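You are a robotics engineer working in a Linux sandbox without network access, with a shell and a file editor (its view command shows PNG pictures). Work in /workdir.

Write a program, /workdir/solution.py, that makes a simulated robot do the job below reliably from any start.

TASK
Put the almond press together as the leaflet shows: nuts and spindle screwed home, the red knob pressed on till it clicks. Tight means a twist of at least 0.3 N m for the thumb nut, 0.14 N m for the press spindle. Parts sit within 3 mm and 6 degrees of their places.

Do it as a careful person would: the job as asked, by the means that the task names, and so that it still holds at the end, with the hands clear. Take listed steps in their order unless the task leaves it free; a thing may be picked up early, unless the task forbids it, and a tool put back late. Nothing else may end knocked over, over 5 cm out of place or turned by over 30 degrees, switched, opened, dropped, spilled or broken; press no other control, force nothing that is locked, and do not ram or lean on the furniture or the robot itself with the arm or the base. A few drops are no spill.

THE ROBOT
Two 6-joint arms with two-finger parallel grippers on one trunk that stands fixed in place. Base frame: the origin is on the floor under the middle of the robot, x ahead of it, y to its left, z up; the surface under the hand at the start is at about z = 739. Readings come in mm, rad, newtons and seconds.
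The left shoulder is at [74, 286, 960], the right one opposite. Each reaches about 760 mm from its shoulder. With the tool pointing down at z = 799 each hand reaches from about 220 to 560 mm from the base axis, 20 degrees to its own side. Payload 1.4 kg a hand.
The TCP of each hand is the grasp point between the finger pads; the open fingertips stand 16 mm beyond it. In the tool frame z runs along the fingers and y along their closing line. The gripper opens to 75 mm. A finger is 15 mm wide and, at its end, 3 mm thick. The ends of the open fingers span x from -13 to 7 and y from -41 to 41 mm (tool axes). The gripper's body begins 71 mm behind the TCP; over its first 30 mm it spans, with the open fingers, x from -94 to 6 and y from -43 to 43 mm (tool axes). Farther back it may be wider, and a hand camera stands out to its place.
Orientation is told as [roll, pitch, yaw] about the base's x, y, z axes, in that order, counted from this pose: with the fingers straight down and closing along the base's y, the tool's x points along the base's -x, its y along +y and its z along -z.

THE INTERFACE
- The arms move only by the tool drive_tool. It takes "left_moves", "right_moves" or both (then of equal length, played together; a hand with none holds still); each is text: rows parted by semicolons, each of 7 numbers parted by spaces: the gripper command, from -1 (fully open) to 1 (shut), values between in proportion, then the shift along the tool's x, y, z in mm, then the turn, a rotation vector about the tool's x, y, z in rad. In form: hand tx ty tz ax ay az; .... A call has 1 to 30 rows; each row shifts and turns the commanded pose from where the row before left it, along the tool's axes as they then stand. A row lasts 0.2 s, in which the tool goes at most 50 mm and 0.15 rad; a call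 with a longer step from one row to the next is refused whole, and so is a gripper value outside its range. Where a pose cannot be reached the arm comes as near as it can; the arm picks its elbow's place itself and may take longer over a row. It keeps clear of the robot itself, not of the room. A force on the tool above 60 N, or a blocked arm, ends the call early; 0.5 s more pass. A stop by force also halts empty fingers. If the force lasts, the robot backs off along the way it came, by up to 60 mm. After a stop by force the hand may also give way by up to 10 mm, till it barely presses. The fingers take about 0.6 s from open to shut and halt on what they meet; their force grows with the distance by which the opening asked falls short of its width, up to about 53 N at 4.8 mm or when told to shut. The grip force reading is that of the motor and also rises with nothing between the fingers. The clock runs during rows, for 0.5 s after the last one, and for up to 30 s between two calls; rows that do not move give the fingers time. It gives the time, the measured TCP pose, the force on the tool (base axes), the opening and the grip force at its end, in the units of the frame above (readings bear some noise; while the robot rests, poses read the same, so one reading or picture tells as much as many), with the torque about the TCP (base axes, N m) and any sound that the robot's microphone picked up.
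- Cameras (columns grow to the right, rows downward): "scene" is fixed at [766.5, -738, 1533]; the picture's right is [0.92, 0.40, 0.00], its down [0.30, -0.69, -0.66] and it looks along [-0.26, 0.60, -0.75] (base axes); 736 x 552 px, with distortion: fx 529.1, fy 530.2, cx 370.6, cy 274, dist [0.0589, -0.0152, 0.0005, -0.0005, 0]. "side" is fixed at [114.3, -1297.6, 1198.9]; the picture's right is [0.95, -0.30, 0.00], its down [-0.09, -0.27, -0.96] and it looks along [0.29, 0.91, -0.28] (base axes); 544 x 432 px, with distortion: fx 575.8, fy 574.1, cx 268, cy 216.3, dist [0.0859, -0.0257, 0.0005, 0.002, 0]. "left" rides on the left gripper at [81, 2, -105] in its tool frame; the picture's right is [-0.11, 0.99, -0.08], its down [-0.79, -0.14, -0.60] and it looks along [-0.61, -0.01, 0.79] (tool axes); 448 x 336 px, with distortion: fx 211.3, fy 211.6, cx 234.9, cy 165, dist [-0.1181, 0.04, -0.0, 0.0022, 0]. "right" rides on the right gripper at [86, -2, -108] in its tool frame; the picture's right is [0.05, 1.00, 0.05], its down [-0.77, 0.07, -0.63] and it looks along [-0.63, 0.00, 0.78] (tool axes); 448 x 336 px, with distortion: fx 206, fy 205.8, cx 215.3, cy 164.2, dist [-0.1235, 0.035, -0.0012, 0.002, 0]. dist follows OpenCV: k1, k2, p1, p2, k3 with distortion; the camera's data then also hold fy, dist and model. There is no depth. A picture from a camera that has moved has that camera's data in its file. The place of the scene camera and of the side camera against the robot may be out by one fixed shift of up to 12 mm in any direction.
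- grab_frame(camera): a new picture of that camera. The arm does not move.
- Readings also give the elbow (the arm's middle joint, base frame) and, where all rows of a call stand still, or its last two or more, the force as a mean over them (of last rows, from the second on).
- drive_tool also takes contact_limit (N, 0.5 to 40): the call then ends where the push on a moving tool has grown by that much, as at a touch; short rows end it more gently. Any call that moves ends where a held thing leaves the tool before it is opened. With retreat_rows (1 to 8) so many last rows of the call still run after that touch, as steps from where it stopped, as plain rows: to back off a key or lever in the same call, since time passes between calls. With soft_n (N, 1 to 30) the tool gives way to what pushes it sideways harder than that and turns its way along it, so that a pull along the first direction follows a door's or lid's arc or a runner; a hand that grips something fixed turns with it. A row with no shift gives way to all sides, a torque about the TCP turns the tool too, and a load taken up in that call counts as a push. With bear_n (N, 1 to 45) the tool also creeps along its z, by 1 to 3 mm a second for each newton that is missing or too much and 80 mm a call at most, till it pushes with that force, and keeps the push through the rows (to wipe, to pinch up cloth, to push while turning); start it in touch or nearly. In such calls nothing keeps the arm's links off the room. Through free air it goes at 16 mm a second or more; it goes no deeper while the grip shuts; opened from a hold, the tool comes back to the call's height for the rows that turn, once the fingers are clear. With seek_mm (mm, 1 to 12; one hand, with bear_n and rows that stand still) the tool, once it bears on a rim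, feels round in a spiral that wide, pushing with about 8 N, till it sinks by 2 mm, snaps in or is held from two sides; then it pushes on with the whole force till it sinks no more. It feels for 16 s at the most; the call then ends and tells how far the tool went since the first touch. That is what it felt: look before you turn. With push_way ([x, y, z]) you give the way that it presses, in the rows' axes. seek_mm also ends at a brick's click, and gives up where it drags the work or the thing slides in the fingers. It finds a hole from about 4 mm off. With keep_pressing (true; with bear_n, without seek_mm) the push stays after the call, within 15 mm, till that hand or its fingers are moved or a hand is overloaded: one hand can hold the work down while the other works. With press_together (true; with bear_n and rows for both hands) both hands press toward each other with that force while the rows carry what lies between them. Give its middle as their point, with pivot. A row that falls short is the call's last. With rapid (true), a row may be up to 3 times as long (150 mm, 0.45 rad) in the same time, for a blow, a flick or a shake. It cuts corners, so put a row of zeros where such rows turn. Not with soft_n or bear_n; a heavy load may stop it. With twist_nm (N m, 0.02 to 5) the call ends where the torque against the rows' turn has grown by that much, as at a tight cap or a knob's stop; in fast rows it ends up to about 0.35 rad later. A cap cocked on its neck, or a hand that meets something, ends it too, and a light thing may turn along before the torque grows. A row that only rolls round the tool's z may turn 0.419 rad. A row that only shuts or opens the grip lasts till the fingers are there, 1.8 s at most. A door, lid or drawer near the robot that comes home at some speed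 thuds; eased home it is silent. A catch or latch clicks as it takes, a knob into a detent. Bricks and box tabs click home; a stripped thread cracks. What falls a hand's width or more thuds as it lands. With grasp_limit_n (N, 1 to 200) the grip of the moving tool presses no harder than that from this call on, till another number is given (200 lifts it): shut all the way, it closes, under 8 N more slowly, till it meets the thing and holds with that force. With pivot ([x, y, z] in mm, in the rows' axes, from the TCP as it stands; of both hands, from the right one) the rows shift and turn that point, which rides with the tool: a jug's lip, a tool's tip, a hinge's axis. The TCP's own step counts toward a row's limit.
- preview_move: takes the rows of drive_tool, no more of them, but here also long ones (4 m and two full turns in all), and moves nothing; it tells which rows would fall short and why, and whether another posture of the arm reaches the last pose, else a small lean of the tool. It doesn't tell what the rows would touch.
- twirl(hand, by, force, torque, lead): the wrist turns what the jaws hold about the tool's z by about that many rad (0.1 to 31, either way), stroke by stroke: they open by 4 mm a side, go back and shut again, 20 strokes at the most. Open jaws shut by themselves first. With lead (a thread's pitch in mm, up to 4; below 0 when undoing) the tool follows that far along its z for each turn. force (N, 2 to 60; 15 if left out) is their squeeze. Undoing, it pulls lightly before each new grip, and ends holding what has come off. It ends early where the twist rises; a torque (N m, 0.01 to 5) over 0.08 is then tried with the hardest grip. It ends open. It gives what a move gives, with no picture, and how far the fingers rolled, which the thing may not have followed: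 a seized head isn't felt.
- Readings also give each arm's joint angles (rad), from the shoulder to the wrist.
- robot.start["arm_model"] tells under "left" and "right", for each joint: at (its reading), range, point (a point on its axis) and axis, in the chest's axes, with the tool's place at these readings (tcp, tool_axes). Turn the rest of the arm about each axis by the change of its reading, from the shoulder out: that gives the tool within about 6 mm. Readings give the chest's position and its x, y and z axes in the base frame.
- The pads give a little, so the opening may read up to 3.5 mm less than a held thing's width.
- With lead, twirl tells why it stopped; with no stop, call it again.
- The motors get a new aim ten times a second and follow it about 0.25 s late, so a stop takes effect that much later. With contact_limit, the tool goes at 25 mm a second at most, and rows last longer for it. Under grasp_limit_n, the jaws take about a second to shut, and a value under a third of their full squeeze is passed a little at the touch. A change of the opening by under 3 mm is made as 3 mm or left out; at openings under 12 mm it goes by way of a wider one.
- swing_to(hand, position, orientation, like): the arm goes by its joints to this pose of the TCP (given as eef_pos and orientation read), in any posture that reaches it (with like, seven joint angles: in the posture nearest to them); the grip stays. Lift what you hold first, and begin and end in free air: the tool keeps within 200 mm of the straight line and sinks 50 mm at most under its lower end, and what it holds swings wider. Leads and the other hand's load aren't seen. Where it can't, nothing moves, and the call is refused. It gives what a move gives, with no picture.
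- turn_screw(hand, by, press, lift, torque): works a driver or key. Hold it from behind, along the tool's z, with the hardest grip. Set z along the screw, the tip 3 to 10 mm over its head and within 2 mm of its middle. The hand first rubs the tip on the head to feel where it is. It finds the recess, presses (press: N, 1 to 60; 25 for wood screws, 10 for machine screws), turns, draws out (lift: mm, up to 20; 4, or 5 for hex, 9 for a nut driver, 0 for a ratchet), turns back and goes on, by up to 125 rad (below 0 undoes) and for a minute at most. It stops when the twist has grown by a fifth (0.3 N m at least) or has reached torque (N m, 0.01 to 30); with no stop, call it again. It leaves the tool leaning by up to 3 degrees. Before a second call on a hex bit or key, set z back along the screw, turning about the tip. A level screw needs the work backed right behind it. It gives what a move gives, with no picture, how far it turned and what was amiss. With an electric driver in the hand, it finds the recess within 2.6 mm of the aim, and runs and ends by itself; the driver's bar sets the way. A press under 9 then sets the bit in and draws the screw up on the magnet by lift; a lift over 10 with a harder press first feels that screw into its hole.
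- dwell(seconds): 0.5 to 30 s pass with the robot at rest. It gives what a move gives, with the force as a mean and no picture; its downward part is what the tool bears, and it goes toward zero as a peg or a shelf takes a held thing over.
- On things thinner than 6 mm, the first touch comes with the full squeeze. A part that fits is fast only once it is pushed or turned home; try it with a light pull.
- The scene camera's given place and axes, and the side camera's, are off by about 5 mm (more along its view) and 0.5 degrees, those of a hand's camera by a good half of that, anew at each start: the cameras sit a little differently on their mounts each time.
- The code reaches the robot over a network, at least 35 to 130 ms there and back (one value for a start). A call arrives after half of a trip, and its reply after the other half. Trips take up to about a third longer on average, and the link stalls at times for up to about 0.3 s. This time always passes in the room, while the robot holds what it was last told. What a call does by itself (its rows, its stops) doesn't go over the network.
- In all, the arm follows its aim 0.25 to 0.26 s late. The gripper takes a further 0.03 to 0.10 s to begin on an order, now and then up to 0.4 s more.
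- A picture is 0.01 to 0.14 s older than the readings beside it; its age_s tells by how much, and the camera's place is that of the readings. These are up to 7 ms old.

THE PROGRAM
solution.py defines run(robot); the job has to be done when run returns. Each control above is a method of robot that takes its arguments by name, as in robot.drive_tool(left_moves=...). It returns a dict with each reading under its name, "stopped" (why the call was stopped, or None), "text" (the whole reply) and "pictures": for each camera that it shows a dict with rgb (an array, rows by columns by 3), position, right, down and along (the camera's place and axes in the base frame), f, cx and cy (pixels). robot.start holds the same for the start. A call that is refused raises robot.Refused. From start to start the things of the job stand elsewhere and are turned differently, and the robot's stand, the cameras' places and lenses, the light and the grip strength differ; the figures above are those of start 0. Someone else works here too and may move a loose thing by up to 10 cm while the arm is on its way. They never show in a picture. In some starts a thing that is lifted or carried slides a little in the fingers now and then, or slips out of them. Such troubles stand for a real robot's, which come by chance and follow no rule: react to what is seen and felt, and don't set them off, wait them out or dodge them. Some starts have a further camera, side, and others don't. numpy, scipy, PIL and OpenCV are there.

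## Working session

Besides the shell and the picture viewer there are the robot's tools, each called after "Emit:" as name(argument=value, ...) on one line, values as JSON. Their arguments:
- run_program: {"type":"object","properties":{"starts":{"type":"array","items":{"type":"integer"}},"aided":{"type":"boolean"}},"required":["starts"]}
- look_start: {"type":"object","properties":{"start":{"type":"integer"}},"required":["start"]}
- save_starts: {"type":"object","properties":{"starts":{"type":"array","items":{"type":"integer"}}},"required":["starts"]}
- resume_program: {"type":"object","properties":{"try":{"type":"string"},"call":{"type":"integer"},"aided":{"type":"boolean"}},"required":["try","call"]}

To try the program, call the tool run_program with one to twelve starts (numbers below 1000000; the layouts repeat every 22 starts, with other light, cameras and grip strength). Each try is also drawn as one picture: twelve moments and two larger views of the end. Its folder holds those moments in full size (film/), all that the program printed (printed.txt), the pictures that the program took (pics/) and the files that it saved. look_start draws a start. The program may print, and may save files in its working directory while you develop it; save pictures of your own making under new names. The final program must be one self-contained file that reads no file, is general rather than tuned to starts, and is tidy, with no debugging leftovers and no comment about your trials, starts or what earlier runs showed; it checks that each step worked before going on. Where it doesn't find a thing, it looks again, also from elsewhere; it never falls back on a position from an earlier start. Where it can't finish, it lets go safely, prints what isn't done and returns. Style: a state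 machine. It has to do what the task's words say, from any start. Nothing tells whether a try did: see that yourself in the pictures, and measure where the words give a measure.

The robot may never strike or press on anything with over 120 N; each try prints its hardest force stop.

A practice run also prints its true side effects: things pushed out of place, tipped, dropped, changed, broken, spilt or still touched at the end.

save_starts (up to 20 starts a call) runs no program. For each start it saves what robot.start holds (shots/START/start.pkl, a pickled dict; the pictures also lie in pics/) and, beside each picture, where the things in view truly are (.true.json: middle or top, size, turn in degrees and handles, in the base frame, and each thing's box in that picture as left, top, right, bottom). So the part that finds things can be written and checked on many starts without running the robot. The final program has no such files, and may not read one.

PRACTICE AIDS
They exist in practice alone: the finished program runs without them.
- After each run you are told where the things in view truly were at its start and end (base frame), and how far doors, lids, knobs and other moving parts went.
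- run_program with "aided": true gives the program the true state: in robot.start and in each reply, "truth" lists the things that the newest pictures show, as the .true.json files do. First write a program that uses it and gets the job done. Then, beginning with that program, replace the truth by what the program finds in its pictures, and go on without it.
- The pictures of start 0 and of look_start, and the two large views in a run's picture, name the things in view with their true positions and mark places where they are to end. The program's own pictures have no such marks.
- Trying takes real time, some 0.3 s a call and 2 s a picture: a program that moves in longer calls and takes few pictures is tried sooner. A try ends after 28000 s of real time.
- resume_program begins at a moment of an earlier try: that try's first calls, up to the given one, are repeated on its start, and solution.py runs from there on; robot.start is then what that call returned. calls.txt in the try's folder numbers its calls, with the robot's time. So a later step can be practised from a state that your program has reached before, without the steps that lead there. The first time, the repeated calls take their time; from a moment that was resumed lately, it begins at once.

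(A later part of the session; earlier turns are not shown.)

```bash
cd /workdir && cat src/40_arm.py src/50_world.py src/55_routes.py
```

```text
# ---------------------------------------------------------------- the arms

class Trouble(Exception):
    """A step did not go as planned."""


WIDE_OPEN = 75.0
ROW_TIME = 0.2
STIFFNESS = np.array([80.0, 80.0, 80.0, 10.0, 10.0, 10.0])  # N m per rad
FRICTION = np.array([7, 6, 4, 20, 18, 16]) * 1e-3  # rad by which a moving joint trails its aim
FRICTION_PER_NM = np.array([0, 2.7, 2.7, 12, 12, 0]) * 1e-3

# How an arm truly stands against its readings: rows of six numbers, with their spreads.
MOUNT, OFFSET, FLEX, PLAY, SLACK = range(5)
ARM_ERRORS = np.array([[0, 0, -3, 0, -0.014, 0], [0] * 6, [0, 0, 0, 0.012, 0.012, 0],
                       [0.003, 0, 0, 0.001, 0.003, 0.002], [0] * 6])
ARM_SIGMAS = np.array([[10, 3, 4, 0.004, 0.006, 0], [0.01, 0.01, 0.01, 0.04, 0.03, 0.04],
                       [0, 0.001, 0.001, 0.008, 0.008, 0], [0.001, 0, 0, 0.001, 0.001, 0.001],
                       [0.002, 0.002, 0.003, 0.004, 0.003, 0.003]])

# Balls (x, y, z, radius) that cover a finger, y counted outward from its pad, and the rest of the hand.
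FINGER_BALLS = np.array([
    (5.5, 1.5, 13.5, 2), (-5, 1.5, 13.5, 2), (0, 1.5, 13.5, 2), (5.5, 2, 5, 2.5), (-2, 2, 5, 2.5), (-10, 2, 5, 2.5),
    (5, 3, -5, 3), (-5, 3, -5, 3), (-16, 3, -5, 3), (4, 4, -15, 4), (-9, 4, -15, 4), (-22, 4, -15, 4),
    (2, 6, -27, 6), (-14, 6, -27, 6), (-29, 6, -27, 6), (-1, 9, -40, 9), (-19, 9, -40, 9), (-36, 9, -40, 9),
    (-3, 12, -56, 13), (-26, 12, -56, 13), (-48, 12, -56, 13), (-68, 12, -58, 13), (-87, 12, -61, 13)], float)
HAND_BALLS = np.array([
    *[(x, y, -82, 20) for x in (-11, -44, -77) for y in (-30, 0, 30)],
    *[(-44, 0, z, 34) for z in (-115, -145, -175)], *[(x, 0, -116, 10) for x in (5, 25, 45, 65)]], float)


def eased(count):
    """Shares of a way, one for each row, that set out and arrive gently."""
    return (1 - np.cos(PI * np.arange(1, count + 1) / count)) / 2


def senses_along(start, path):
    """Which way each joint has to be pulled: before it sets out, and then at each point of the path."""
    senses = np.zeros((len(path) + 1, 6))
    for row, goal in zip(senses[1:], path):
        moves = abs(goal - start) > 7e-4
        row[:] = np.sign(goal - start) * moves
        start = np.where(moves, goal, start)
    for rows in (senses[::-1], senses):
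        for before, row in zip(rows, rows[1:]):
            row[:] = np.where(row == 0, before, row)
    return senses


class Arm(Estimate):
    """One arm. Its methods speak of true poses and joint angles, and allow for the joints' friction."""

    def __init__(self, world, side, reply):
        super().__init__(world.belief, ARM_ERRORS, ARM_SIGMAS.ravel())
        self.world, self.side = world, side
        self.motor = self.angles_in(reply)
        self.lash = np.zeros(6)
        self.extra_lag = np.zeros((2, 6))
        self.aim = None
        self.asked, self.opening = WIDE_OPEN, reply[f"{side}_opening"]
        self.held = None
        self.load = 0.0
        self.lens = Picture(side, reply["pictures"][side])
        self.bracket = inv(forward(side, self.motor)[0]) @ self.lens.told
        self.camera = Frame(world.belief, self, self.bracket, [3, 3, 3, 0.005, 0.005, 0.005])

    # ---- where it is

    def angles_in(self, reply):
        q = np.array(reply[f"{self.side}_joint angles"], float)[[0, 1, 3, 4, 5, 6]] - [0, 0, 0, 0, PI / 2, 0]
        if self.side == "left":
            q[[0, 4, 5]] *= -1
        axes = Rotation.from_euler("xyz", reply[f"{self.side}_orientation"]).as_matrix() @ FINGERS_DOWN
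        weights = np.repeat([0.007, 1.3], 3)
        J = weights[:, None] * jacobian(self.side, q)
        miss = weights * gap(forward(self.side, q)[0], pose(axes, reply[f"{self.side}_eef_pos"]))
        return q + np.linalg.solve(J.T @ J + np.eye(6), J.T @ miss)

    def read(self, reply):
        motor = self.angles_in(reply)
        moved, self.motor = motor - self.motor, motor
        self.lash = np.clip(self.lash + moved / 0.003, -1, 1)
        keep = np.ones((5, 6))
        keep[SLACK] = math.exp(-norm(moved) / 0.5)
        self.value = self.value * keep
        self.loosen((ARM_SIGMAS * np.sqrt(1 - keep ** 2)).ravel(), keep.ravel())
        self.opening = reply[f"{self.side}_opening"]

    def correct(self, error):
        self.value = self.value + error.reshape(5, 6)

    def bias(self, q):
        return self.value[OFFSET] + self.value[FLEX] * own_weight(self.side, q) + self.value[SLACK]

    @property
    def q(self):
        return self.motor + self.bias(self.motor) - self.value[PLAY] * self.lash

    @property
    def mount(self):
        return nudge(pose(p=SHOULDER[self.side]), self.value[MOUNT]) @ pose(p=-SHOULDER[self.side])

    @property
    def T(self):
        return self.tool_at(self.q)

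    def tool_at(self, q):
        return self.mount @ forward(self.side, q)[0]

    def solve(self, T):
        """Joint angles for tool poses; nan where they are out of reach."""
        q = inverse(self.side, inv(self.mount) @ T)
        motor = q - self.value[OFFSET]
        return np.where(((motor > JOINT_LOW) & (motor < JOINT_HIGH)).all(-1, keepdims=True), q, np.nan)

    def twists(self):
        _, points, axes = forward(self.side, self.q)
        joints = turn_twists(apply(self.mount, points), axes)
        return self.link(np.hstack([pose_twists(np.eye(3), SHOULDER[self.side]), joints,
                                    joints * own_weight(self.side, self.motor), -joints * self.lash, joints]))

    def bodies(self):
        """The two fingers, then the rest of the arm."""
        T, points, axes = forward(self.side, self.q)
        T, (_, shoulder, elbow, wrist, knuckle, _) = self.mount @ T, apply(self.mount, points)
        crook = elbow + 58 * np.cross(unit(wrist - elbow), axes[2])
        limbs = ((knuckle, knuckle - 88 * axes[4], 32), (wrist - 35 * axes[3], wrist + 35 * axes[3], 34),
                 (crook, wrist, 30), (elbow - 45 * axes[2], elbow + 45 * axes[2], 45), (shoulder, elbow, 34))
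        return [*(Body(FINGERS[s], T @ shift(y=s * self.opening / 2)) for s in (-1, 1)), Body(PALM, T),
                Body(HAND_CAMERA, T @ self.camera.value), *(limb(*ends) for ends in limbs)]

    def balls(self, q, opening):
        """Middles (n, m, 3) and radii (m) of balls that cover the arm at joint angles (n, 6)."""
        T, points, axes = forward(self.side, q)
        fingers = [(FINGER_BALLS + [0, opening / 2, 0, 0]) * [1, s, 1, 1] for s in (-1, 1)]
        hand = np.vstack([*fingers, HAND_BALLS, [*apply(self.camera.value, [0, 0, -12]), 19]])
        _, shoulder, elbow, wrist, knuckle, _ = points.swapaxes(0, 1)
        crook = elbow + 58 * np.cross(unit(wrist - elbow), axes[:, 2])
        limbs = [knuckle - 58 * axes[:, 4], *np.linspace(wrist, crook, 7), *np.linspace(elbow, shoulder, 7)[:4]]
        middles = np.concatenate([apply(T, hand[:, :3]), np.stack(limbs, 1)], 1)
        return apply(self.mount, middles), np.concatenate([hand[:, 3], np.full(len(limbs), 44.0)])

    # ---- moving it

    def give(self, q, wrench):
        """How far the aims have to lead for the TCP to exert a force (N) and a torque (N m)."""
        return jacobian(self.side, q).T @ (np.repeat([1e-3, 1.0], 3) * wrench) / STIFFNESS

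    def lead(self, q, sense):
        """How far the aims have to lead for the joints to move in these senses."""
        band = FRICTION + FRICTION_PER_NM * abs(own_weight(self.side, q))
        learnt = (self.extra_lag[0] * (1 - sense) + self.extra_lag[1] * (1 + sense)) / 2
        return sense * band + learnt + self.give(q, np.array([0, 0, self.load, 0, 0, 0]))

    def take_over(self):
        """Sets the aim, which rows only shift, to where the arm stands."""
        T = forward(self.side, np.clip(self.motor, JOINT_LOW, JOINT_HIGH))[0]
        self.aim = inverse(self.side, T)
        orientation = Rotation.from_matrix(T[:3, :3] @ FINGERS_DOWN).as_euler("xyz")
        self.world.call("swing_to", hand=self.side, position=T[:3, 3].tolist(), orientation=orientation.tolist())

    def rows(self, aims):
        """Each row's text and the aim at its end."""
        last, before = self.aim, forward(self.side, self.aim)[0]
        for aim in aims:
            whole = gap(before, forward(self.side, aim)[0])
            for q in np.linspace(last, aim, 2 + int(max(norm(whole[:3]) / 45, norm(whole[3:]) / 0.135)))[1:]:
                after = forward(self.side, q)[0]
                numbers = [1 - 2 * self.asked / WIDE_OPEN, *gap(np.eye(4), inv(before) @ after)]
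                yield " ".join(f"{number:.6f}" for number in numbers), q
                before = after
            last = aim

    def send(self, aims, **options):
        rows = list(self.rows(aims))
        for first in range(0, len(rows), 30):
            texts, ends = zip(*rows[first:first + 30])
            reply = self.world.call("drive_tool", **{f"{self.side}_moves": "; ".join(texts)}, **options)
            self.aim = ends[-1]
            if reply["stopped"]:
                self.take_over()
                raise Trouble(f"the {self.side} arm stopped: {reply['stopped']}")

    def follow(self, path, settle=2, wrench=None, touching=False):
        """Moves through joint angles, one a row, and builds up `wrench` along the way."""
        play = self.value[PLAY]
        links = np.vstack([self.motor - play * self.lash, path - self.bias(path - self.value[OFFSET])])
        senses = senses_along(links[0], links[1:])
        motors = links + play * np.where(senses == 0, self.lash, senses)
        aims = [motor + self.lead(motor, sense) for motor, sense in zip(motors, senses)]
        if wrench is not None:
            aims = [aim + share * self.give(aim, wrench) for aim, share in zip(aims, np.linspace(0, 1, len(aims)))]
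        before = self.motor
        self.send(aims + aims[-1:] * settle)
        turned = np.where(senses[-1] > 0, links[-1] - links.min(0), links.max(0) - links[-1]) > 0.008
        self.lash = np.where(turned & (senses[0] != senses[-1]), senses[-1], self.lash)
        if wrench is None and not touching:
            self.learn(motors[-1] - self.motor, senses[-1], turned | ((self.motor - before) * senses[-1] > 0.0015))

    def learn(self, short, sense, moved):
        """Notes by how much the joints fell short; one that has not budged needs a little more yet."""
        if abs(short).max() > 0.07:
            self.take_over()
            raise Trouble(f"the {self.side} arm is held back")
        change = np.where(moved, 0.7 * short, sense * 0.0025)
        self.extra_lag = np.clip(self.extra_lag + change * [sense < 0, sense > 0], -0.03, 0.03)

    def line(self, T, speed):
        """Joint angles along the straight way to T, at about `speed` mm/s."""
        start = self.T
        way = gap(start, T)
        count = max(2, math.ceil(max(norm(way[:3]), 200 * norm(way[3:])) / (speed * ROW_TIME)))
        return self.through([nudge(start, share * way) for share in eased(count)])

    def through(self, poses):
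        path = self.solve(np.array(poses))
        if np.isnan(path[-1]).any():
            raise Trouble(f"the {self.side} arm does not reach there")
        return path[~np.isnan(path[:, 0])]

    def move(self, T, speed=60.0, within=None):
        """Goes straight to T, and mends what is left till the TCP is `within` so many mm."""
        self.follow(self.line(T, speed), settle=3 if within else 1)
        for _ in range(4 if within else 0):
            left = gap(self.T, T)
            if norm(left[:3]) < within and norm(left[3:]) < 0.012 * within:
                break
            self.follow(self.line(T, 15.0), settle=3)

    def pinpoint(self, T, spot):
        """Joint angles that put a spot of the tool's frame where it lies at the tool pose T.

        The turret and the elbow, which move in jerks, stay as they are.
        """
        q, free, asked = self.q, [1, 3, 4, 5], [0, 1, 2, 5]
        for _ in range(3):
            now = self.tool_at(q) @ pose(p=spot)
            _, points, axes = forward(self.side, q)
            J = turn_twists(apply(self.mount, points) - now[:3, 3], axes)[asked][:, free] * [[1], [1], [1], [80]]
            miss = gap(now, T @ pose(p=spot))[asked] * [1, 1, 1, 80]
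            q[free] += np.linalg.solve(J.T @ J + 200 * np.eye(4), J.T @ miss)
        return q

    def turn_joints(self, goal, rows, **options):
        self.follow(np.linspace(self.q, goal, rows + 1)[1:], **options)

    def reach(self, points):
        """Level distance from the shoulder."""
        return norm(np.asarray(points)[..., :2] - self.mount[:2, 3] - SHOULDER[self.side] @ self.mount[:2, :3].T)

    def set_jaws(self, opening, squeeze=200.0):
        self.asked = float(np.clip(opening, 0, WIDE_OPEN))
        self.send([self.aim] * 4, grasp_limit_n=squeeze)

    def relax(self):
        """Takes all push off the joints."""
        self.send([self.motor + self.lead(self.motor, np.zeros(6))] * 2)


def limb(a, b, radius):
    along = unit(b - a)
    return Body([Round(FINGER, radius, 0, norm(b - a))], pose(swing(UP, along), a))
# ---------------------------------------------------------------- the room as the cameras show it

def flat(across, turn=0.0, height=0.05, tip=0.0):
    """Sigmas of a pose that is mostly free in the level plane."""
    return np.array([across, across, height, tip, tip, turn])


STAND = Body([box(FINGER, (-140, 172), (-445, 445), (815, 863), False), Round(FINGER, 35, 860, 1600, at=(-40, 0)),
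              *(Round(FINGER, 45, 860, 990, at=at[:2]) for at in SHOULDER.values())], np.eye(4))


class Thing(Frame):
    """A thing of the kit. It rides on the table, on the press's base or on a hand."""

    def __init__(self, world, kind):
        super().__init__(world.belief, world.table, np.eye(4), np.zeros(6))
        self.kind, self.table = kind, world.table
        self.scale = Estimate(world.belief, np.ones(1), [0.04]) if kind == "leaflet" else world.scale
        self.found = False
        self.seat = None

    @property
    def at(self):
        return self.T[:3, 3]

    def body(self, T=None):
        T = self.T if T is None else T
        lying = self.kind == "spindle" and self.parent is self.table and lean(T) > 1
        return Body(SPINDLE_CORE if lying else SHAPES[self.kind], T, self.scale.value[0])

    def play(self, point, sigmas):
        """Modes of error for shifts, and for turns about a point of the parent's frame."""
        return pose_twists(np.eye(3), point - self.value[:3, 3]) * sigmas

    def point(self, x=0.0, y=0.0, z=0.0):
        """The thing's pose, shifted by nominal lengths along its own axes."""
        return self.T @ pose(p=self.scale.value * [x, y, z])


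class Finger:
    """Lets a finger be measured like a thing, which tells how its hand's camera sits."""

    def __init__(self, arm, s):
        self.arm, self.s, self.twists, self.scale = arm, s, arm.twists, None

    def body(self):
        return Body(FINGERS[self.s], self.arm.T @ shift(y=self.s * self.arm.opening / 2))


class Sighting:
    """One thing in one picture."""

    def __init__(self, thing, picture, camera, screens):
        self.thing, self.picture = thing, picture
        body = thing.body()
        others = [b for b in screens if b.solids is not body.solids or norm(b.T[:3, 3] - body.T[:3, 3]) > 1e-6]
        self.outline = Outline(picture, camera, body, others)

    def link(self, camera_twists):
        """How the thing's twist against the camera, and its size, follow from the filter's errors."""
        twists = self.thing.twists() - camera_twists
        return np.vstack([twists, self.thing.scale.link([[1.0]]) if self.thing.scale else 0 * twists[:1]])

    def motion(self, camera):
        """Pixel motion (n, 2, 7) for that twist and size."""
        body, outline = self.thing.body(), self.outline
        outline.place(camera, body)
        growth = outline.flow @ (outline.world - body.T[:3, 3])[:, :, None]
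        return np.concatenate([outline.motion(np.zeros(3)), growth], axis=2)

    def evidence(self, camera, reach):
        """Normal equations for them. Each edge as a whole may seem a little off, and so may the thing."""
        outline, motion = self.outline, self.motion(camera)
        offset, clear = outline.match(reach)
        weight = 4 * clear * np.where(outline.border, 1, 0.3) / (1 + (offset / (0.4 * reach)) ** 2)
        curves = outline.curve[:, None] == np.unique(outline.curve)
        doubts = np.hstack([curves * math.hypot(0.35, 0.3 / outline.pixel), 0.15 * outline.normals])
        rows = np.column_stack([np.einsum("ni,nid->nd", outline.normals, motion), offset, doubts])
        H = rows.T @ (rows * weight[:, None])
        H = H[:8, :8] - H[:8, 8:] @ np.linalg.solve(H[8:, 8:] + np.eye(len(H) - 8), H[8:, :8])
        return H[:7, :7], H[:7, 7]

    def quality(self, camera, within=1.2):
        """The share of the outline that lies on an edge of the picture."""
        self.outline.place(camera, self.thing.body())
        offset, clear = self.outline.match(within + 0.8)
        return float(np.mean(((abs(offset) < within) & (clear > 0.25))[self.outline.border]))


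class World:
    """The robot, its cameras and the things, kept up to date from readings and pictures."""

    def __init__(self, robot):
        self.robot, start = robot, robot.start
        self.rng = np.random.default_rng(1)
        self.belief = Belief()
        self.scale = Estimate(self.belief, np.ones(1), [0.025])
        self.table = Frame(self.belief, None, shift(z=739), flat(0, height=8))
        self.arms = {side: Arm(self, side, start) for side in SHOULDER}
        self.fixed = [name for name in ("scene", "side") if name in start["pictures"]]
        self.cameras = {side: arm.camera for side, arm in self.arms.items()}
        for name in self.fixed:
            told = Picture(name, start["pictures"][name]).told
            self.cameras[name] = Frame(self.belief, None, told, [7, 7, 7, 0.007, 0.007, 0.007])
        self.things = [Thing(self, kind) for kind in [*SHAPES, "tube", "nut"]]
        self.reply, self.heard = start, ""
        self.top, self.walls = None, []

    def call(self, control, **arguments):
        try:
            reply = getattr(self.robot, control)(**arguments)
        except self.robot.Refused as refusal:
            raise Trouble(f"{control} was refused: {refusal}") from refusal
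        if control != "grab_frame":
            self.heard += reply["text"]
            self.read(reply)
        return reply

    def read(self, reply):
        self.reply = reply
        for arm in self.arms.values():
            arm.read(reply)

    def picture(self, camera):
        return Picture(camera, self.call("grab_frame", camera=camera)["pictures"][camera])

    def all(self, kind):
        return [thing for thing in self.things if thing.kind == kind]

    def the(self, kind):
        return self.all(kind)[0]

    def known(self):
        return [thing for thing in self.things if thing.found]

    def other(self, arm):
        return next(other for other in self.arms.values() if other is not arm)

    @property
    def size(self):
        return self.scale.value[0]

    @property
    def level(self):
        return self.table.T[2, 3]

    def robot_bodies(self):
        return [STAND, *(body for arm in self.arms.values() for body in arm.bodies())]

    def sightings(self, picture, things):
        camera = self.cameras[picture.camera].T
        screens = [thing.body() for thing in self.known()] + self.robot_bodies()
        sightings = [Sighting(thing, picture, camera, screens) for thing in things]
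        return [sighting for sighting in sightings if sighting.outline.border.sum() >= 6]

    def fit(self, picture, things, least=0.4, roam=np.inf):
        """Lays the things' outlines on the picture and learns from those that fit at `least` so well.

        Returns the quality of the fit for each thing that ought to show.
        """
        belief, camera = self.belief, self.cameras[picture.camera]
        sightings = self.sightings(picture, things)
        if not sightings:
            return {}
        saved, twists = belief.save(), camera.twists()
        links = [s.link(twists) for s in sightings]
        modes = belief.modes(np.vstack(links))
        motions = [s.motion(camera.T) @ (link @ modes) for s, link in zip(sightings, links)]
        drawn = best_draw([s.outline for s in sightings], motions, self.rng, roam)
        belief.correct(modes @ drawn)
        qualities = {}
        for reaches, within in (((4, 3), 1.8), ((2, 1.5, 1.5), 1.2)):
            sightings, twists = self.sightings(picture, [s.thing for s in sightings]), camera.twists()
            links = [s.link(twists) @ modes for s in sightings]
            for reach in reaches:
                H, g, eye = np.eye(len(drawn)), -drawn, camera.T
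                for sighting, link in zip(sightings, links):
                    matrix, vector = sighting.evidence(eye, reach)
                    H, g = H + link.T @ matrix @ link, g + link.T @ vector
                step = np.linalg.solve(H, g)
                drawn = drawn + step
                belief.correct(modes @ step)
            qualities.update({s.thing: s.quality(camera.T, within) for s in sightings})
            sightings = [s for s in sightings if qualities[s.thing] >= least]
            if not sightings:
                belief.restore(saved)
                return qualities
        belief.spread -= modes @ (np.eye(len(H)) - np.linalg.inv(H)) @ modes.T
        return qualities

    def anchor(self, picture, but=(), roam=np.inf):
        """Settles where the picture was taken from, by the things that are nearest in it."""
        camera = self.cameras[picture.camera].T
        things = [thing for thing in self.known() if thing not in but and thing.kind != "leaflet"
                  and picture.within(picture.project(apply(inv(camera), thing.at)), -100)]
        things.sort(key=lambda thing: (thing.kind != "base") * norm(thing.at - camera[:3, 3]))
        return self.fit(picture, things[:16 if picture.camera in self.fixed else 9], 0.45, roam)

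    def track(self, picture, thing, doubts):
        """Measures a thing that may have shifted, trying ever wider doubts. None if it is hidden."""
        start = self.belief.save()
        best, outcome = None, start
        for sigmas in doubts:
            self.belief.restore(start)
            thing.loosen(sigmas)
            quality = self.fit(picture, [thing]).get(thing)
            if quality is not None and (best is None or quality > best + 0.1):
                best, outcome = quality, self.belief.save() if quality >= 0.4 else start
            if best is None or best > 0.85:
                break
        self.belief.restore(outcome)
        return best
# ---------------------------------------------------------------- getting about

class Space:
    """What one arm has to keep clear of."""

    def __init__(self, arm, but=(), extra=(), alone=False):
        world = arm.world
        self.arm, self.level = arm, world.level
        self.bodies = [thing.body() for thing in world.known() if thing not in but and thing is not arm.held]
        self.bodies += [STAND, *world.walls, *extra, *([] if alone else world.other(arm).bodies())]

    def gaps(self, middles, radii, table=True):
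        """For each set of balls, its least distance to anything, up to 40 mm."""
        gaps = np.minimum(middles[..., 2] - table * self.level, radii + 40)
        for body in self.bodies:
            near = norm(middles - body.middle) < body.extent + gaps
            if near.any():
                gaps[near] = np.minimum(gaps[near], body.distance(middles[near]))
        return (gaps - radii).min(-1)

    def clearance(self, path, opening=None):
        """The same for the arm, with what it holds, at each of some joint angles."""
        arm = self.arm
        gaps = self.gaps(*arm.balls(path, arm.opening if opening is None else opening))
        if arm.held:
            cargo = arm.held.body(arm.held.value).skin()
            gaps = np.minimum(gaps, self.gaps(apply(arm.tool_at(path), cargo), np.zeros(len(cargo))))
        return gaps


def roomy(arm, q):
    """Whether joint angles leave some room to their limits."""
    motor = q - arm.value[OFFSET]
    return ((motor > JOINT_LOW + [0.06, 0.06, 0.14, 0.06, 0.06, 0.08]) & (motor < JOINT_HIGH - 0.06)).all(-1)


def tucked(bearing_out, roll=0.0):
    """Joint angles with the hand drawn in, high above everything on the table."""
    return np.array([bearing_out, -0.3, 1.78, 1.3, 0.0, roll])


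def raised(q, by):
    return np.clip(q + by * np.array([0, -1, 0.35, 0.65, 0, 0]), JOINT_LOW + 0.05, JOINT_HIGH - 0.05)


def paced(side, corners):
    """A path through joint angles, one point for each row, and how far (mm) the hand has come at each."""
    fine = np.vstack([np.linspace(a, b, 12) for a, b in zip(corners, corners[1:])])
    T, points, _ = forward(side, fine)
    turning = norm(np.diff(T[:, :3, :3], axis=0).reshape(-1, 9)) / math.sqrt(2)
    steps = np.max([norm(np.diff(T[:, :3, 3], axis=0)), norm(np.diff(points[:, 3], axis=0)), 250 * turning,
                    250 * abs(np.diff(fine, axis=0)).max(1)], axis=0)
    lengths = np.concatenate([[0], np.cumsum(steps)])
    come = lengths[-1] * eased(3 + int(lengths[-1] / 21))
    return np.column_stack([np.interp(come, lengths, joint) for joint in fine.T]), come


def route(arm, goal, margin=25.0):
    """The shortest path found to some joint angles that keeps clear, or None."""
    space, start, rng = Space(arm), arm.q, arm.world.rng

    def ways_out(q):
        lifts = [[raised(q, by)] for by in (0.12, 0.25, 0.45, 0.7)]
        return [[], *lifts, *(lift + [tucked(q[0], q[5])] for lift in [[], lifts[1]])]

    ways = [[start, *out, *back[::-1], goal] for out in ways_out(start) for back in ways_out(goal)]
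    ways.sort(key=lambda way: norm(np.diff(way, axis=0) * [2, 2, 1.5, 1, 1, 0.3]).sum())
    for _ in range(80):
        corners = [raised(q + rng.normal(0, 0.2, 6), rng.uniform(0, 0.7)) for q in (start, goal)]
        ways.append([start, *corners, goal])
    first, last = space.clearance(np.array([start, goal]))
    best, least_lack = None, 12.0
    for way in ways:
        path, come = paced(arm.side, way)
        gaps = space.clearance(path)
        lack = (np.minimum(margin, np.minimum(first + 0.2 * come, last + 0.2 * (come[-1] - come))) - gaps).max()
        if lack < least_lack and gaps.min() > min(first - 1, last - 1, 6):
            best, least_lack = path, lack
            if lack < 2:
                break
    return best


def travel(arm, goal):
    if abs(goal - arm.q).max() > 0.015:
        path = route(arm, goal)
        if path is None:
            raise Trouble(f"no clear way for the {arm.side} arm")
        arm.follow(path)


def tuck(arm):
    goal = tucked(-0.2 * np.sign(SHOULDER[arm.side][1]))
    if abs(goal - arm.q).max() > 0.08:
        travel(arm, goal)
```

```bash
cd /workdir && cat src/60_finding.py src/65_looking.py
```

```text
# ---------------------------------------------------------------- finding things

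CELL = 5.0
CELLS = np.stack(np.meshgrid(np.arange(80, 950, CELL), np.arange(-950, 850, CELL), indexing="ij"), -1)
TABLE_WIDTH, TABLE_DEPTH = 1300.0, 700.0
CORE = (abs(CELLS - [480, -50]) < [200, 480]).all(-1)

# For each kind, the boldest and largest first: the height and the half sides (or the radius) of the patch that it
# makes when seen from above, and the bearings to try it at.
ALL_ROUND = np.arange(24) * PI / 12
PATCHES = {
    "knob": (10, [27], [0]), "pan": (12, [46], ALL_ROUND), "yoke": (10, [94, 16], ALL_ROUND[:12]),
    "base": (30, [100, 100], ALL_ROUND), "leaflet": (0, [215, 70], np.radians(np.arange(-99, -80, 3))),
    "strainer": (18, [27], [0]), "holder": (20, [92, 28], ALL_ROUND[:12]), "tube": (0, [], [0]),
    "ram": (12, [33], [0]), "nut": (10, [14], [0]), "cap": (8, [16], [0]), "sieve": (3, [38], [0]),
    "basket": (30, [42], [0]), "cup": (20, [28], [0]), "spindle": (10, [40, 13], ALL_ROUND)}
BOLD = ("knob", "pan", "yoke", "base", "strainer", "nut")
CRISPNESS = {"leaflet": -1, "base": -0.05, "cap": 0.2, "knob": 0.1, "pan": 0.1, "sieve": 0.12, "basket": 0.06}
SPINDLE_LYING = shift(z=10.7) @ pose(ry(math.radians(81.7))) @ shift(z=-40)
HOLDER_SEATS = [(x, 0, 4.8) for x in (-62.7, 0, 62.7)]


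class View:
    """A picture with the readings that belong to it, for searching the table."""

    def __init__(self, world, camera):
        self.world, self.reply, self.picture = world, world.reply, world.picture(camera)
        self.settled = camera == "scene"
        self.fix()

    def fix(self):
        """Takes the camera's pose as now believed, and tells the picture's tones from the table's."""
        self.camera, self.robot = self.world.cameras[self.picture.camera].T, self.world.robot_bodies()
        tones = np.log(self.picture.rgb) @ OPPONENT.T
        self.busy = cv2.GaussianBlur(norm(self.picture.slopes(1.0)[..., ::3]), (0, 0), 1.5)
        pixels, shows = self.cells(0)
        core = shows & CORE
        u, v = (pixels[core] if core.sum() > 100 else pixels[shows]).astype(int).T
        plain = self.busy[v, u] <= np.median(self.busy[v, u])
        self.tones = tones - np.median(tones[v[plain], u[plain]], axis=0)

    def screens(self):
        return self.robot + [thing.body() for thing in self.world.known()]

    def cells(self, height):
        """Where the cells of a level plane show in the picture, and which do so apart from all that is known."""
        picture = self.picture
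        points = np.dstack([CELLS, np.full(CELLS.shape[:2], self.world.level + height)])
        pixels = np.ascontiguousarray(picture.project(apply(inv(self.camera), points)), np.float32)
        grid = np.stack(np.meshgrid(*(np.arange(2, n + 3, 5) for n in picture.size)), -1)
        ranges = cast(self.screens(), self.camera[:3, 3], picture.rays(grid) @ self.camera[:3, :3].T, -9.0)[0]
        u, v = (np.clip(pixels, 0, picture.size - 1) // 5).astype(int).transpose(2, 0, 1)
        return pixels, picture.within(pixels, 2) & (ranges > 1e5).reshape(grid.shape[:2])[v, u]

    def oddness(self):
        """For each pixel, how unlike the bare table it is (0 to 1)."""
        return np.minimum(np.maximum(self.busy / 0.25, norm(self.tones * np.float32([1, 3, 2]))), 1)

    def likeness(self, stuff):
        """For each pixel, how much it looks like some stuff (0 to 1)."""
        tone = np.float32(TONES[stuff])
        if norm(tone) < 0.55:
            return self.oddness()
        share = self.tones @ tone / (tone @ tone)
        astray = norm(self.tones - share[..., None] * tone) / (0.25 + 0.5 * norm(self.tones))
        return np.clip(1.3 * share, 0, 1) * np.exp(-astray ** 2)


def overhead(views, height, measure):
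    """A measure of the views' pixels, as a mean over the cells of a level plane, and which cells were seen."""
    total, count = np.zeros((2, *CELLS.shape[:2]), np.float32)
    for view in views:
        pixels, shows = view.cells(height)
        total += shows * cv2.remap(measure(view), pixels, None, cv2.INTER_LINEAR)
        count += shows
    return total / np.maximum(count, 1), count > 0


class Top:
    """The table's top, from the steps between plain and odd that its near edge and its ends make."""

    def __init__(self, views):
        oddness, seen = overhead(views, 0, View.oddness)
        places = np.arange(-1100, 1100, CELL)

        def rises(along, chosen):
            total, count = (np.histogram(along[chosen], places, weights=cells[chosen])[0] for cells in (oddness, 1.0 * seen))
            mean = total / np.maximum(count, 1)
            outer, inner = (np.mean([np.roll(mean, -k) for k in steps], axis=0) for steps in ((0, 0, 1, 2), range(-8, -1)))
            return (outer - 1.5 * inner) * np.minimum(count, np.roll(count, 8))

        fits = []
        for yaw in np.radians(np.arange(-36, 37)):
            u, v = np.moveaxis(CELLS @ rz(yaw)[:2, :2], -1, 0)
            near_rises = rises(-u, abs(v - v[CORE].mean()) < 550) * (abs(places[1:] + 200) < 150)
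            near = -places[near_rises.argmax()]
            left, right = (rises(s * v, abs(u - near - 250) < 230) for s in (1, -1))
            widths = places[1:, None] + places[1:]
            ends = (left[:, None] + right) * (abs(widths - TABLE_WIDTH) < 0.05 * TABLE_WIDTH)
            i, j = np.unravel_index(ends.argmax(), ends.shape)
            fits.append((near_rises.max() + ends.max(), yaw, near, places[i], -places[j]))
        _, self.yaw, self.near, self.left, self.right = max(fits)

    def walls(self):
        """What may stand beyond the table's ends and its back."""
        back, high = self.near + TABLE_DEPTH, (0, 2000)
        spans = (((0, back), (self.left, self.left + 200)), ((self.near, back), (self.right - 250, self.right - 50)),
                 ((back, back + 200), (self.right, self.left)))
        return [Body([box(TABLE, *span, high, False)], pose(rz(self.yaw))) for span in spans]

    def inside(self, points):
        """How far points lie within the top's edges."""
        u, v = np.moveaxis(np.asarray(points)[..., :2] @ rz(self.yaw)[:2, :2], -1, 0)
        return np.min([u - self.near, self.near + TABLE_DEPTH - u, self.left - v, v - self.right], axis=0)


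def likely_poses(world, views, kind):
    """Poses on the table at which a patch of this kind's colour and size stands out most."""
    height, halves, yaws = PATCHES[kind]
    like, seen = overhead(views, height, lambda view: view.likeness(SHAPES[kind][0].stuff))
    n = round(norm(halves) / CELL) + 6
    around = CELL * np.stack(np.mgrid[-n:n + 1, -n:n + 1], -1)
    resting = {"spindle": SPINDLE_LYING, "leaflet": shift(y=-halves[-1])}.get(kind, np.eye(4))
    on_top = world.top.inside(CELLS) > 0
    if kind == "leaflet":
        on_top, yaws = (world.top.inside(CELLS) > 100) & (world.top.inside(CELLS - [450, 0]) > 0), yaws + world.top.yaw
    for yaw in yaws:
        local = around @ rz(yaw)[:2, :2]
        beyond = norm(around) - halves if len(halves) == 1 else (abs(local) - halves).max(-1)
        inner, outer = np.float32(beyond <= 1), np.float32((beyond > 1) & (beyond < 27))
        if kind == "leaflet":
            outer *= local[..., 1] < -20
        like_in, like_out, seen_in, seen_out = (cv2.filter2D(np.float32(cells), -1, kernel / kernel.sum())
                                                for cells in (like, seen) for kernel in (inner, outer))
        merit = on_top * (like_in / (seen_in + 0.3) - (like_out + 0.02) / (seen_out + 0.05))
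        for _ in range(8 if len(yaws) == 1 else 3 if kind == "spindle" else 1):
            spot = CELLS[np.unravel_index(merit.argmax(), merit.shape)]
            yield merit.max(), pose(rz(yaw), [*spot, world.level]) @ resting
            merit[norm(CELLS - spot) < 35] = 0


class Guess:
    """A pose at which a thing might be, and how well the views bear it out."""

    def __init__(self, thing, T, views, patch=0.0):
        self.thing, self.T, self.views, self.patch, self.merit = thing, T, views, patch, 0.0

    def outlines(self):
        body = self.thing.body(self.T)
        near = [view for view in self.views if view.picture.within(
            view.picture.project(apply(inv(view.camera), body.middle)), -0.5 * body.extent)]
        outlines = {view: Outline(view.picture, view.camera, body, view.known) for view in near}
        return {view: outline for view, outline in outlines.items() if outline.border.sum() >= 6}

    def best_views(self, count):
        outlines = self.outlines()
        return sorted(outlines, key=lambda view: -outlines[view].border.sum() * outlines[view].shown ** 2)[:count]

    def improve(self, sigmas, rng):
        outlines = list(self.outlines().values())
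        self.merit = 0.0
        if outlines:
            modes = np.diag(sigmas)[:, sigmas > 0.051]
            motions = [outline.motion(self.T[:3, 3]) @ modes for outline in outlines]
            drawn = best_draw(outlines, motions, rng)
            self.T = nudge(self.T, modes @ drawn)
            weights = np.array([outline.shown ** 2 for outline in outlines])
            merits = [outline.merit(motion @ drawn) for outline, motion in zip(outlines, motions)]
            self.edge = weights @ merits / (weights.sum() + 0.2)
            self.merit = self.edge + 0.3 * self.patch
        return self


def find(world, thing, views, least):
    """Looks for a thing all over the table, and notes where it is if a guess has at `least` this merit."""
    rng, holder = world.rng, world.the("holder")
    turn = 0.06 * (len(PATCHES[thing.kind][2]) > 1)
    if thing.kind == "tube":
        likely, doubt = [(0.5, holder.point(*seat)) for seat in HOLDER_SEATS if holder.found], flat(2)
    else:
        likely, doubt = list(likely_poses(world, views, thing.kind)), flat(16, 1.5 * turn) if turn else flat(7)
    likely = [(patch, T) for patch, T in likely if patch > 0.03 and not overlaps(world, thing, T, -8)]
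    likely = [(patch, T) for patch, T in likely if patch > 0.3 * max(patch for patch, _ in likely)]
    if not turn and thing.kind != "tube":
        likely += [(patch, pose(p=16 * heading(k * PI / 2)) @ T) for patch, T in likely[:2] for k in range(4)]
    for view in views:
        view.known = view.screens()
    guesses, chosen = [], {}
    for patch, T in likely:
        cell = tuple(thing.body(T).middle[:2] // 60)
        if cell not in chosen:
            chosen[cell] = Guess(thing, T, views).best_views(6)
        guesses.append((Guess(thing, T, chosen[cell][:2], patch).improve(doubt, rng), chosen[cell]))
    guesses = [pair for pair in guesses if not overlaps(world, thing, pair[0].T)]
    guesses = [Guess(thing, guess.T, shown, guess.patch).improve(flat(2, turn / 2), rng)
               for guess, shown in sorted(guesses, key=lambda pair: -pair[0].merit)[:5]]
    best = max(guesses, key=lambda guess: guess.merit, default=None)
    thing.guesses = guesses
    if best and best.merit >= least + CRISPNESS.get(thing.kind, 0):
        thing.put(world.table, best.T, flat(60, turn))
        thing.found = True
    return thing.found


def overlaps(world, thing, T, room=-2.0):
    body = thing.body(T)
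    points = body.middle[None] if thing.kind in ("tube", "leaflet") else np.vstack([body.middle, body.skin()])
    return any(other.distance(points).min() < room or norm(other.middle - body.middle) < 25
               for other in (other.body() for other in world.known()))


def calibrate(world, views):
    """Fits the known things to the views, which tells how the cameras and the arms truly stand."""
    now = world.reply
    if any(view.settled for view in views if view.picture.camera != "scene"):
        world.belief.spread *= 2  # the same pictures must not count twice
    for view in views:
        world.read(view.reply)
        arm = world.arms.get(view.picture.camera)
        if arm:
            world.fit(view.picture, [Finger(arm, s) for s in (-1, 1)])
        before = world.belief.save()
        view.qualities = qualities = world.anchor(view.picture, roam=0 if view.settled else np.inf)
        weights = [3 if thing.kind == "base" else 1 for thing in qualities]
        if np.dot(weights, [quality - 0.5 for quality in qualities.values()]) < 0.6:
            world.belief.restore(before)
        else:
            view.settled = True
    for view in views:
        world.read(view.reply)
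        view.fix()
    world.read(now)


def make_out(world, views):
    """Finds the bold things in the fixed camera's views, sets the other views by them, and finds the rest."""
    def richness(view):
        shown = sum(Outline(view.picture, view.camera, thing.body(), view.robot).shown for thing in world.known())
        return shown + 100 * (view.picture.camera == "scene")

    for cameras, kinds, least in (("scene", BOLD, 0.42), ("scene left right", PATCHES, 0.36),
                                  ("scene left right", PATCHES, 0.26)):
        missing = [thing for kind in kinds for thing in world.all(kind) if not thing.found]
        if missing:
            used = [view for view in views if view.picture.camera in cameras]
            world.top = Top(used)
            world.walls = world.top.walls()
            for thing in missing:
                find(world, thing, used, least)
            calibrate(world, sorted(views, key=richness, reverse=True))
# ---------------------------------------------------------------- looking

# Where the left hand stands to see its side of the table: TCP, bearing and tilt. The right hand mirrors it.
TOUR = [((290, 280, 1015), 0.0, 0.05), ((300, 245, 1020), 1.2, 0.1), ((400, 270, 1050), 0.45, 0.4),
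        ((390, 190, 1050), -0.35, 0.45), ((270, 150, 1015), -1.1, 0.05)]


def tour(arm, stray=0.0):
    """Views from the hand all over its side of the table, from places that stray by so many rad."""
    world, mirror, views = arm.world, np.sign(SHOULDER[arm.side][1]), []
    for place, toward, tilt in TOUR:
        q = inverse(arm.side, pose(hand_axes(mirror * toward, tilt), np.multiply(place, [1, mirror, 1])))
        q += stray * world.rng.uniform(-1, 1, 6) * [0.5, 0, 0, 0.5, 0, 1]
        if Space(arm).clearance(q[None])[0] > 15:
            travel(arm, q)
            views.append(View(world, arm.side))
    if arm.side == "right":
        travel(arm, tucked(1.15))
        views.append(View(world, "scene"))
    tuck(arm)
    return views


def survey(world, stray=0.0):
    for arm in world.arms.values():
        tuck(arm)
    views = [View(world, camera) for camera in world.fixed]
    for arm in world.arms.values():
        views += tour(arm, stray)
    make_out(world, views)


def vantage(arm, point, things=(), nearest=190.0, unlike=None):
    """Joint angles from which the hand's camera sees a point and some things well, or None.

    `unlike` is the place of another camera whose view this one is to cross.
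    """
    world, count = arm.world, 1500
    draw = functools.partial(world.rng.uniform, size=count)
    toward = bearing(point - SHOULDER[arm.side]) + draw(-1.3, 1.3)
    slant, distance = draw(0.35, 1.3), draw(nearest, nearest + 330)
    sights = hand_axes(toward, slant)[:, :, 2]
    R = hand_axes(toward + draw(-0.45, 0.45), slant - draw(0.2, 0.5))
    q = arm.solve(pose(R, point - distance[:, None] * sights - R @ arm.camera.value[:3, 3]))
    merit = 200 / distance * np.exp(-0.15 * q[:, 4] ** 2 - 0.08 * q[:, 5] ** 2)
    if unlike is not None:
        merit *= 0.3 + abs(np.sin(toward - bearing(point - unlike)))
    order = np.argsort(-np.nan_to_num(merit))
    order = order[roomy(arm, q[order])][:400]
    order = order[Space(arm).clearance(q[order], WIDE_OPEN) > 35][:40:4] if len(order) else order
    if not len(order):
        return None
    screens = [STAND, *(thing.body() for thing in world.known()), *world.other(arm).bodies()]

    def shown(i):
        camera = arm.tool_at(q[i]) @ arm.camera.value
        return np.prod([0.1 + Sighting(thing, arm.lens, camera, screens).outline.shown for thing in things])

    return q[max(order, key=lambda i: merit[i] * shown(i))]


def look_at(arm, point, things=(), **wishes):
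    """Brings the hand's camera to bear on a point. False if it cannot."""
    q = vantage(arm, point, things, **wishes)
    path = None if q is None else route(arm, q)
    if path is not None:
        arm.asked = WIDE_OPEN
        arm.follow(path, settle=3)
    return path is not None


def measure(world, cameras, things):
    """Fits things in a new picture of each camera. Gives each thing's best quality."""
    best = dict.fromkeys(things, 0.0)
    for camera in cameras:
        for thing, quality in world.fit(world.picture(camera), things).items():
            best[thing] = max(best[thing], quality)
    return best


def still_there(world, camera, thing):
    """Measures a thing on the table anew, among its neighbours. False if it is not about where it was."""
    picture, turns = world.picture(camera), len(PATCHES[thing.kind][2]) > 1
    world.anchor(picture, but=[thing])
    quality = world.track(picture, thing, [flat(across, 0.015 * across * turns, 0.3) for across in (1.5, 7)])
    return quality is None or quality >= 0.45


def search(world, thing):
    """Looks for a thing that is not where it was: first about that place, then all over the table."""
    last, thing.found = np.array([*thing.at[:2], world.level]), False
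    thing.put(world.table, thing.T, np.zeros(6))
    for arm in world.arms.values():
        tuck(arm)
    views = [View(world, "scene")]
    arm = min(world.arms.values(), key=lambda arm: arm.reach(last))
    for _ in range(2):
        if look_at(arm, last, nearest=400, unlike=views[-1].camera[:3, 3]):
            views.append(View(world, arm.side))
    calibrate(world, views)
    if find(world, thing, views, 0.3):
        calibrate(world, views)
    else:
        survey(world, stray=0.3)
```

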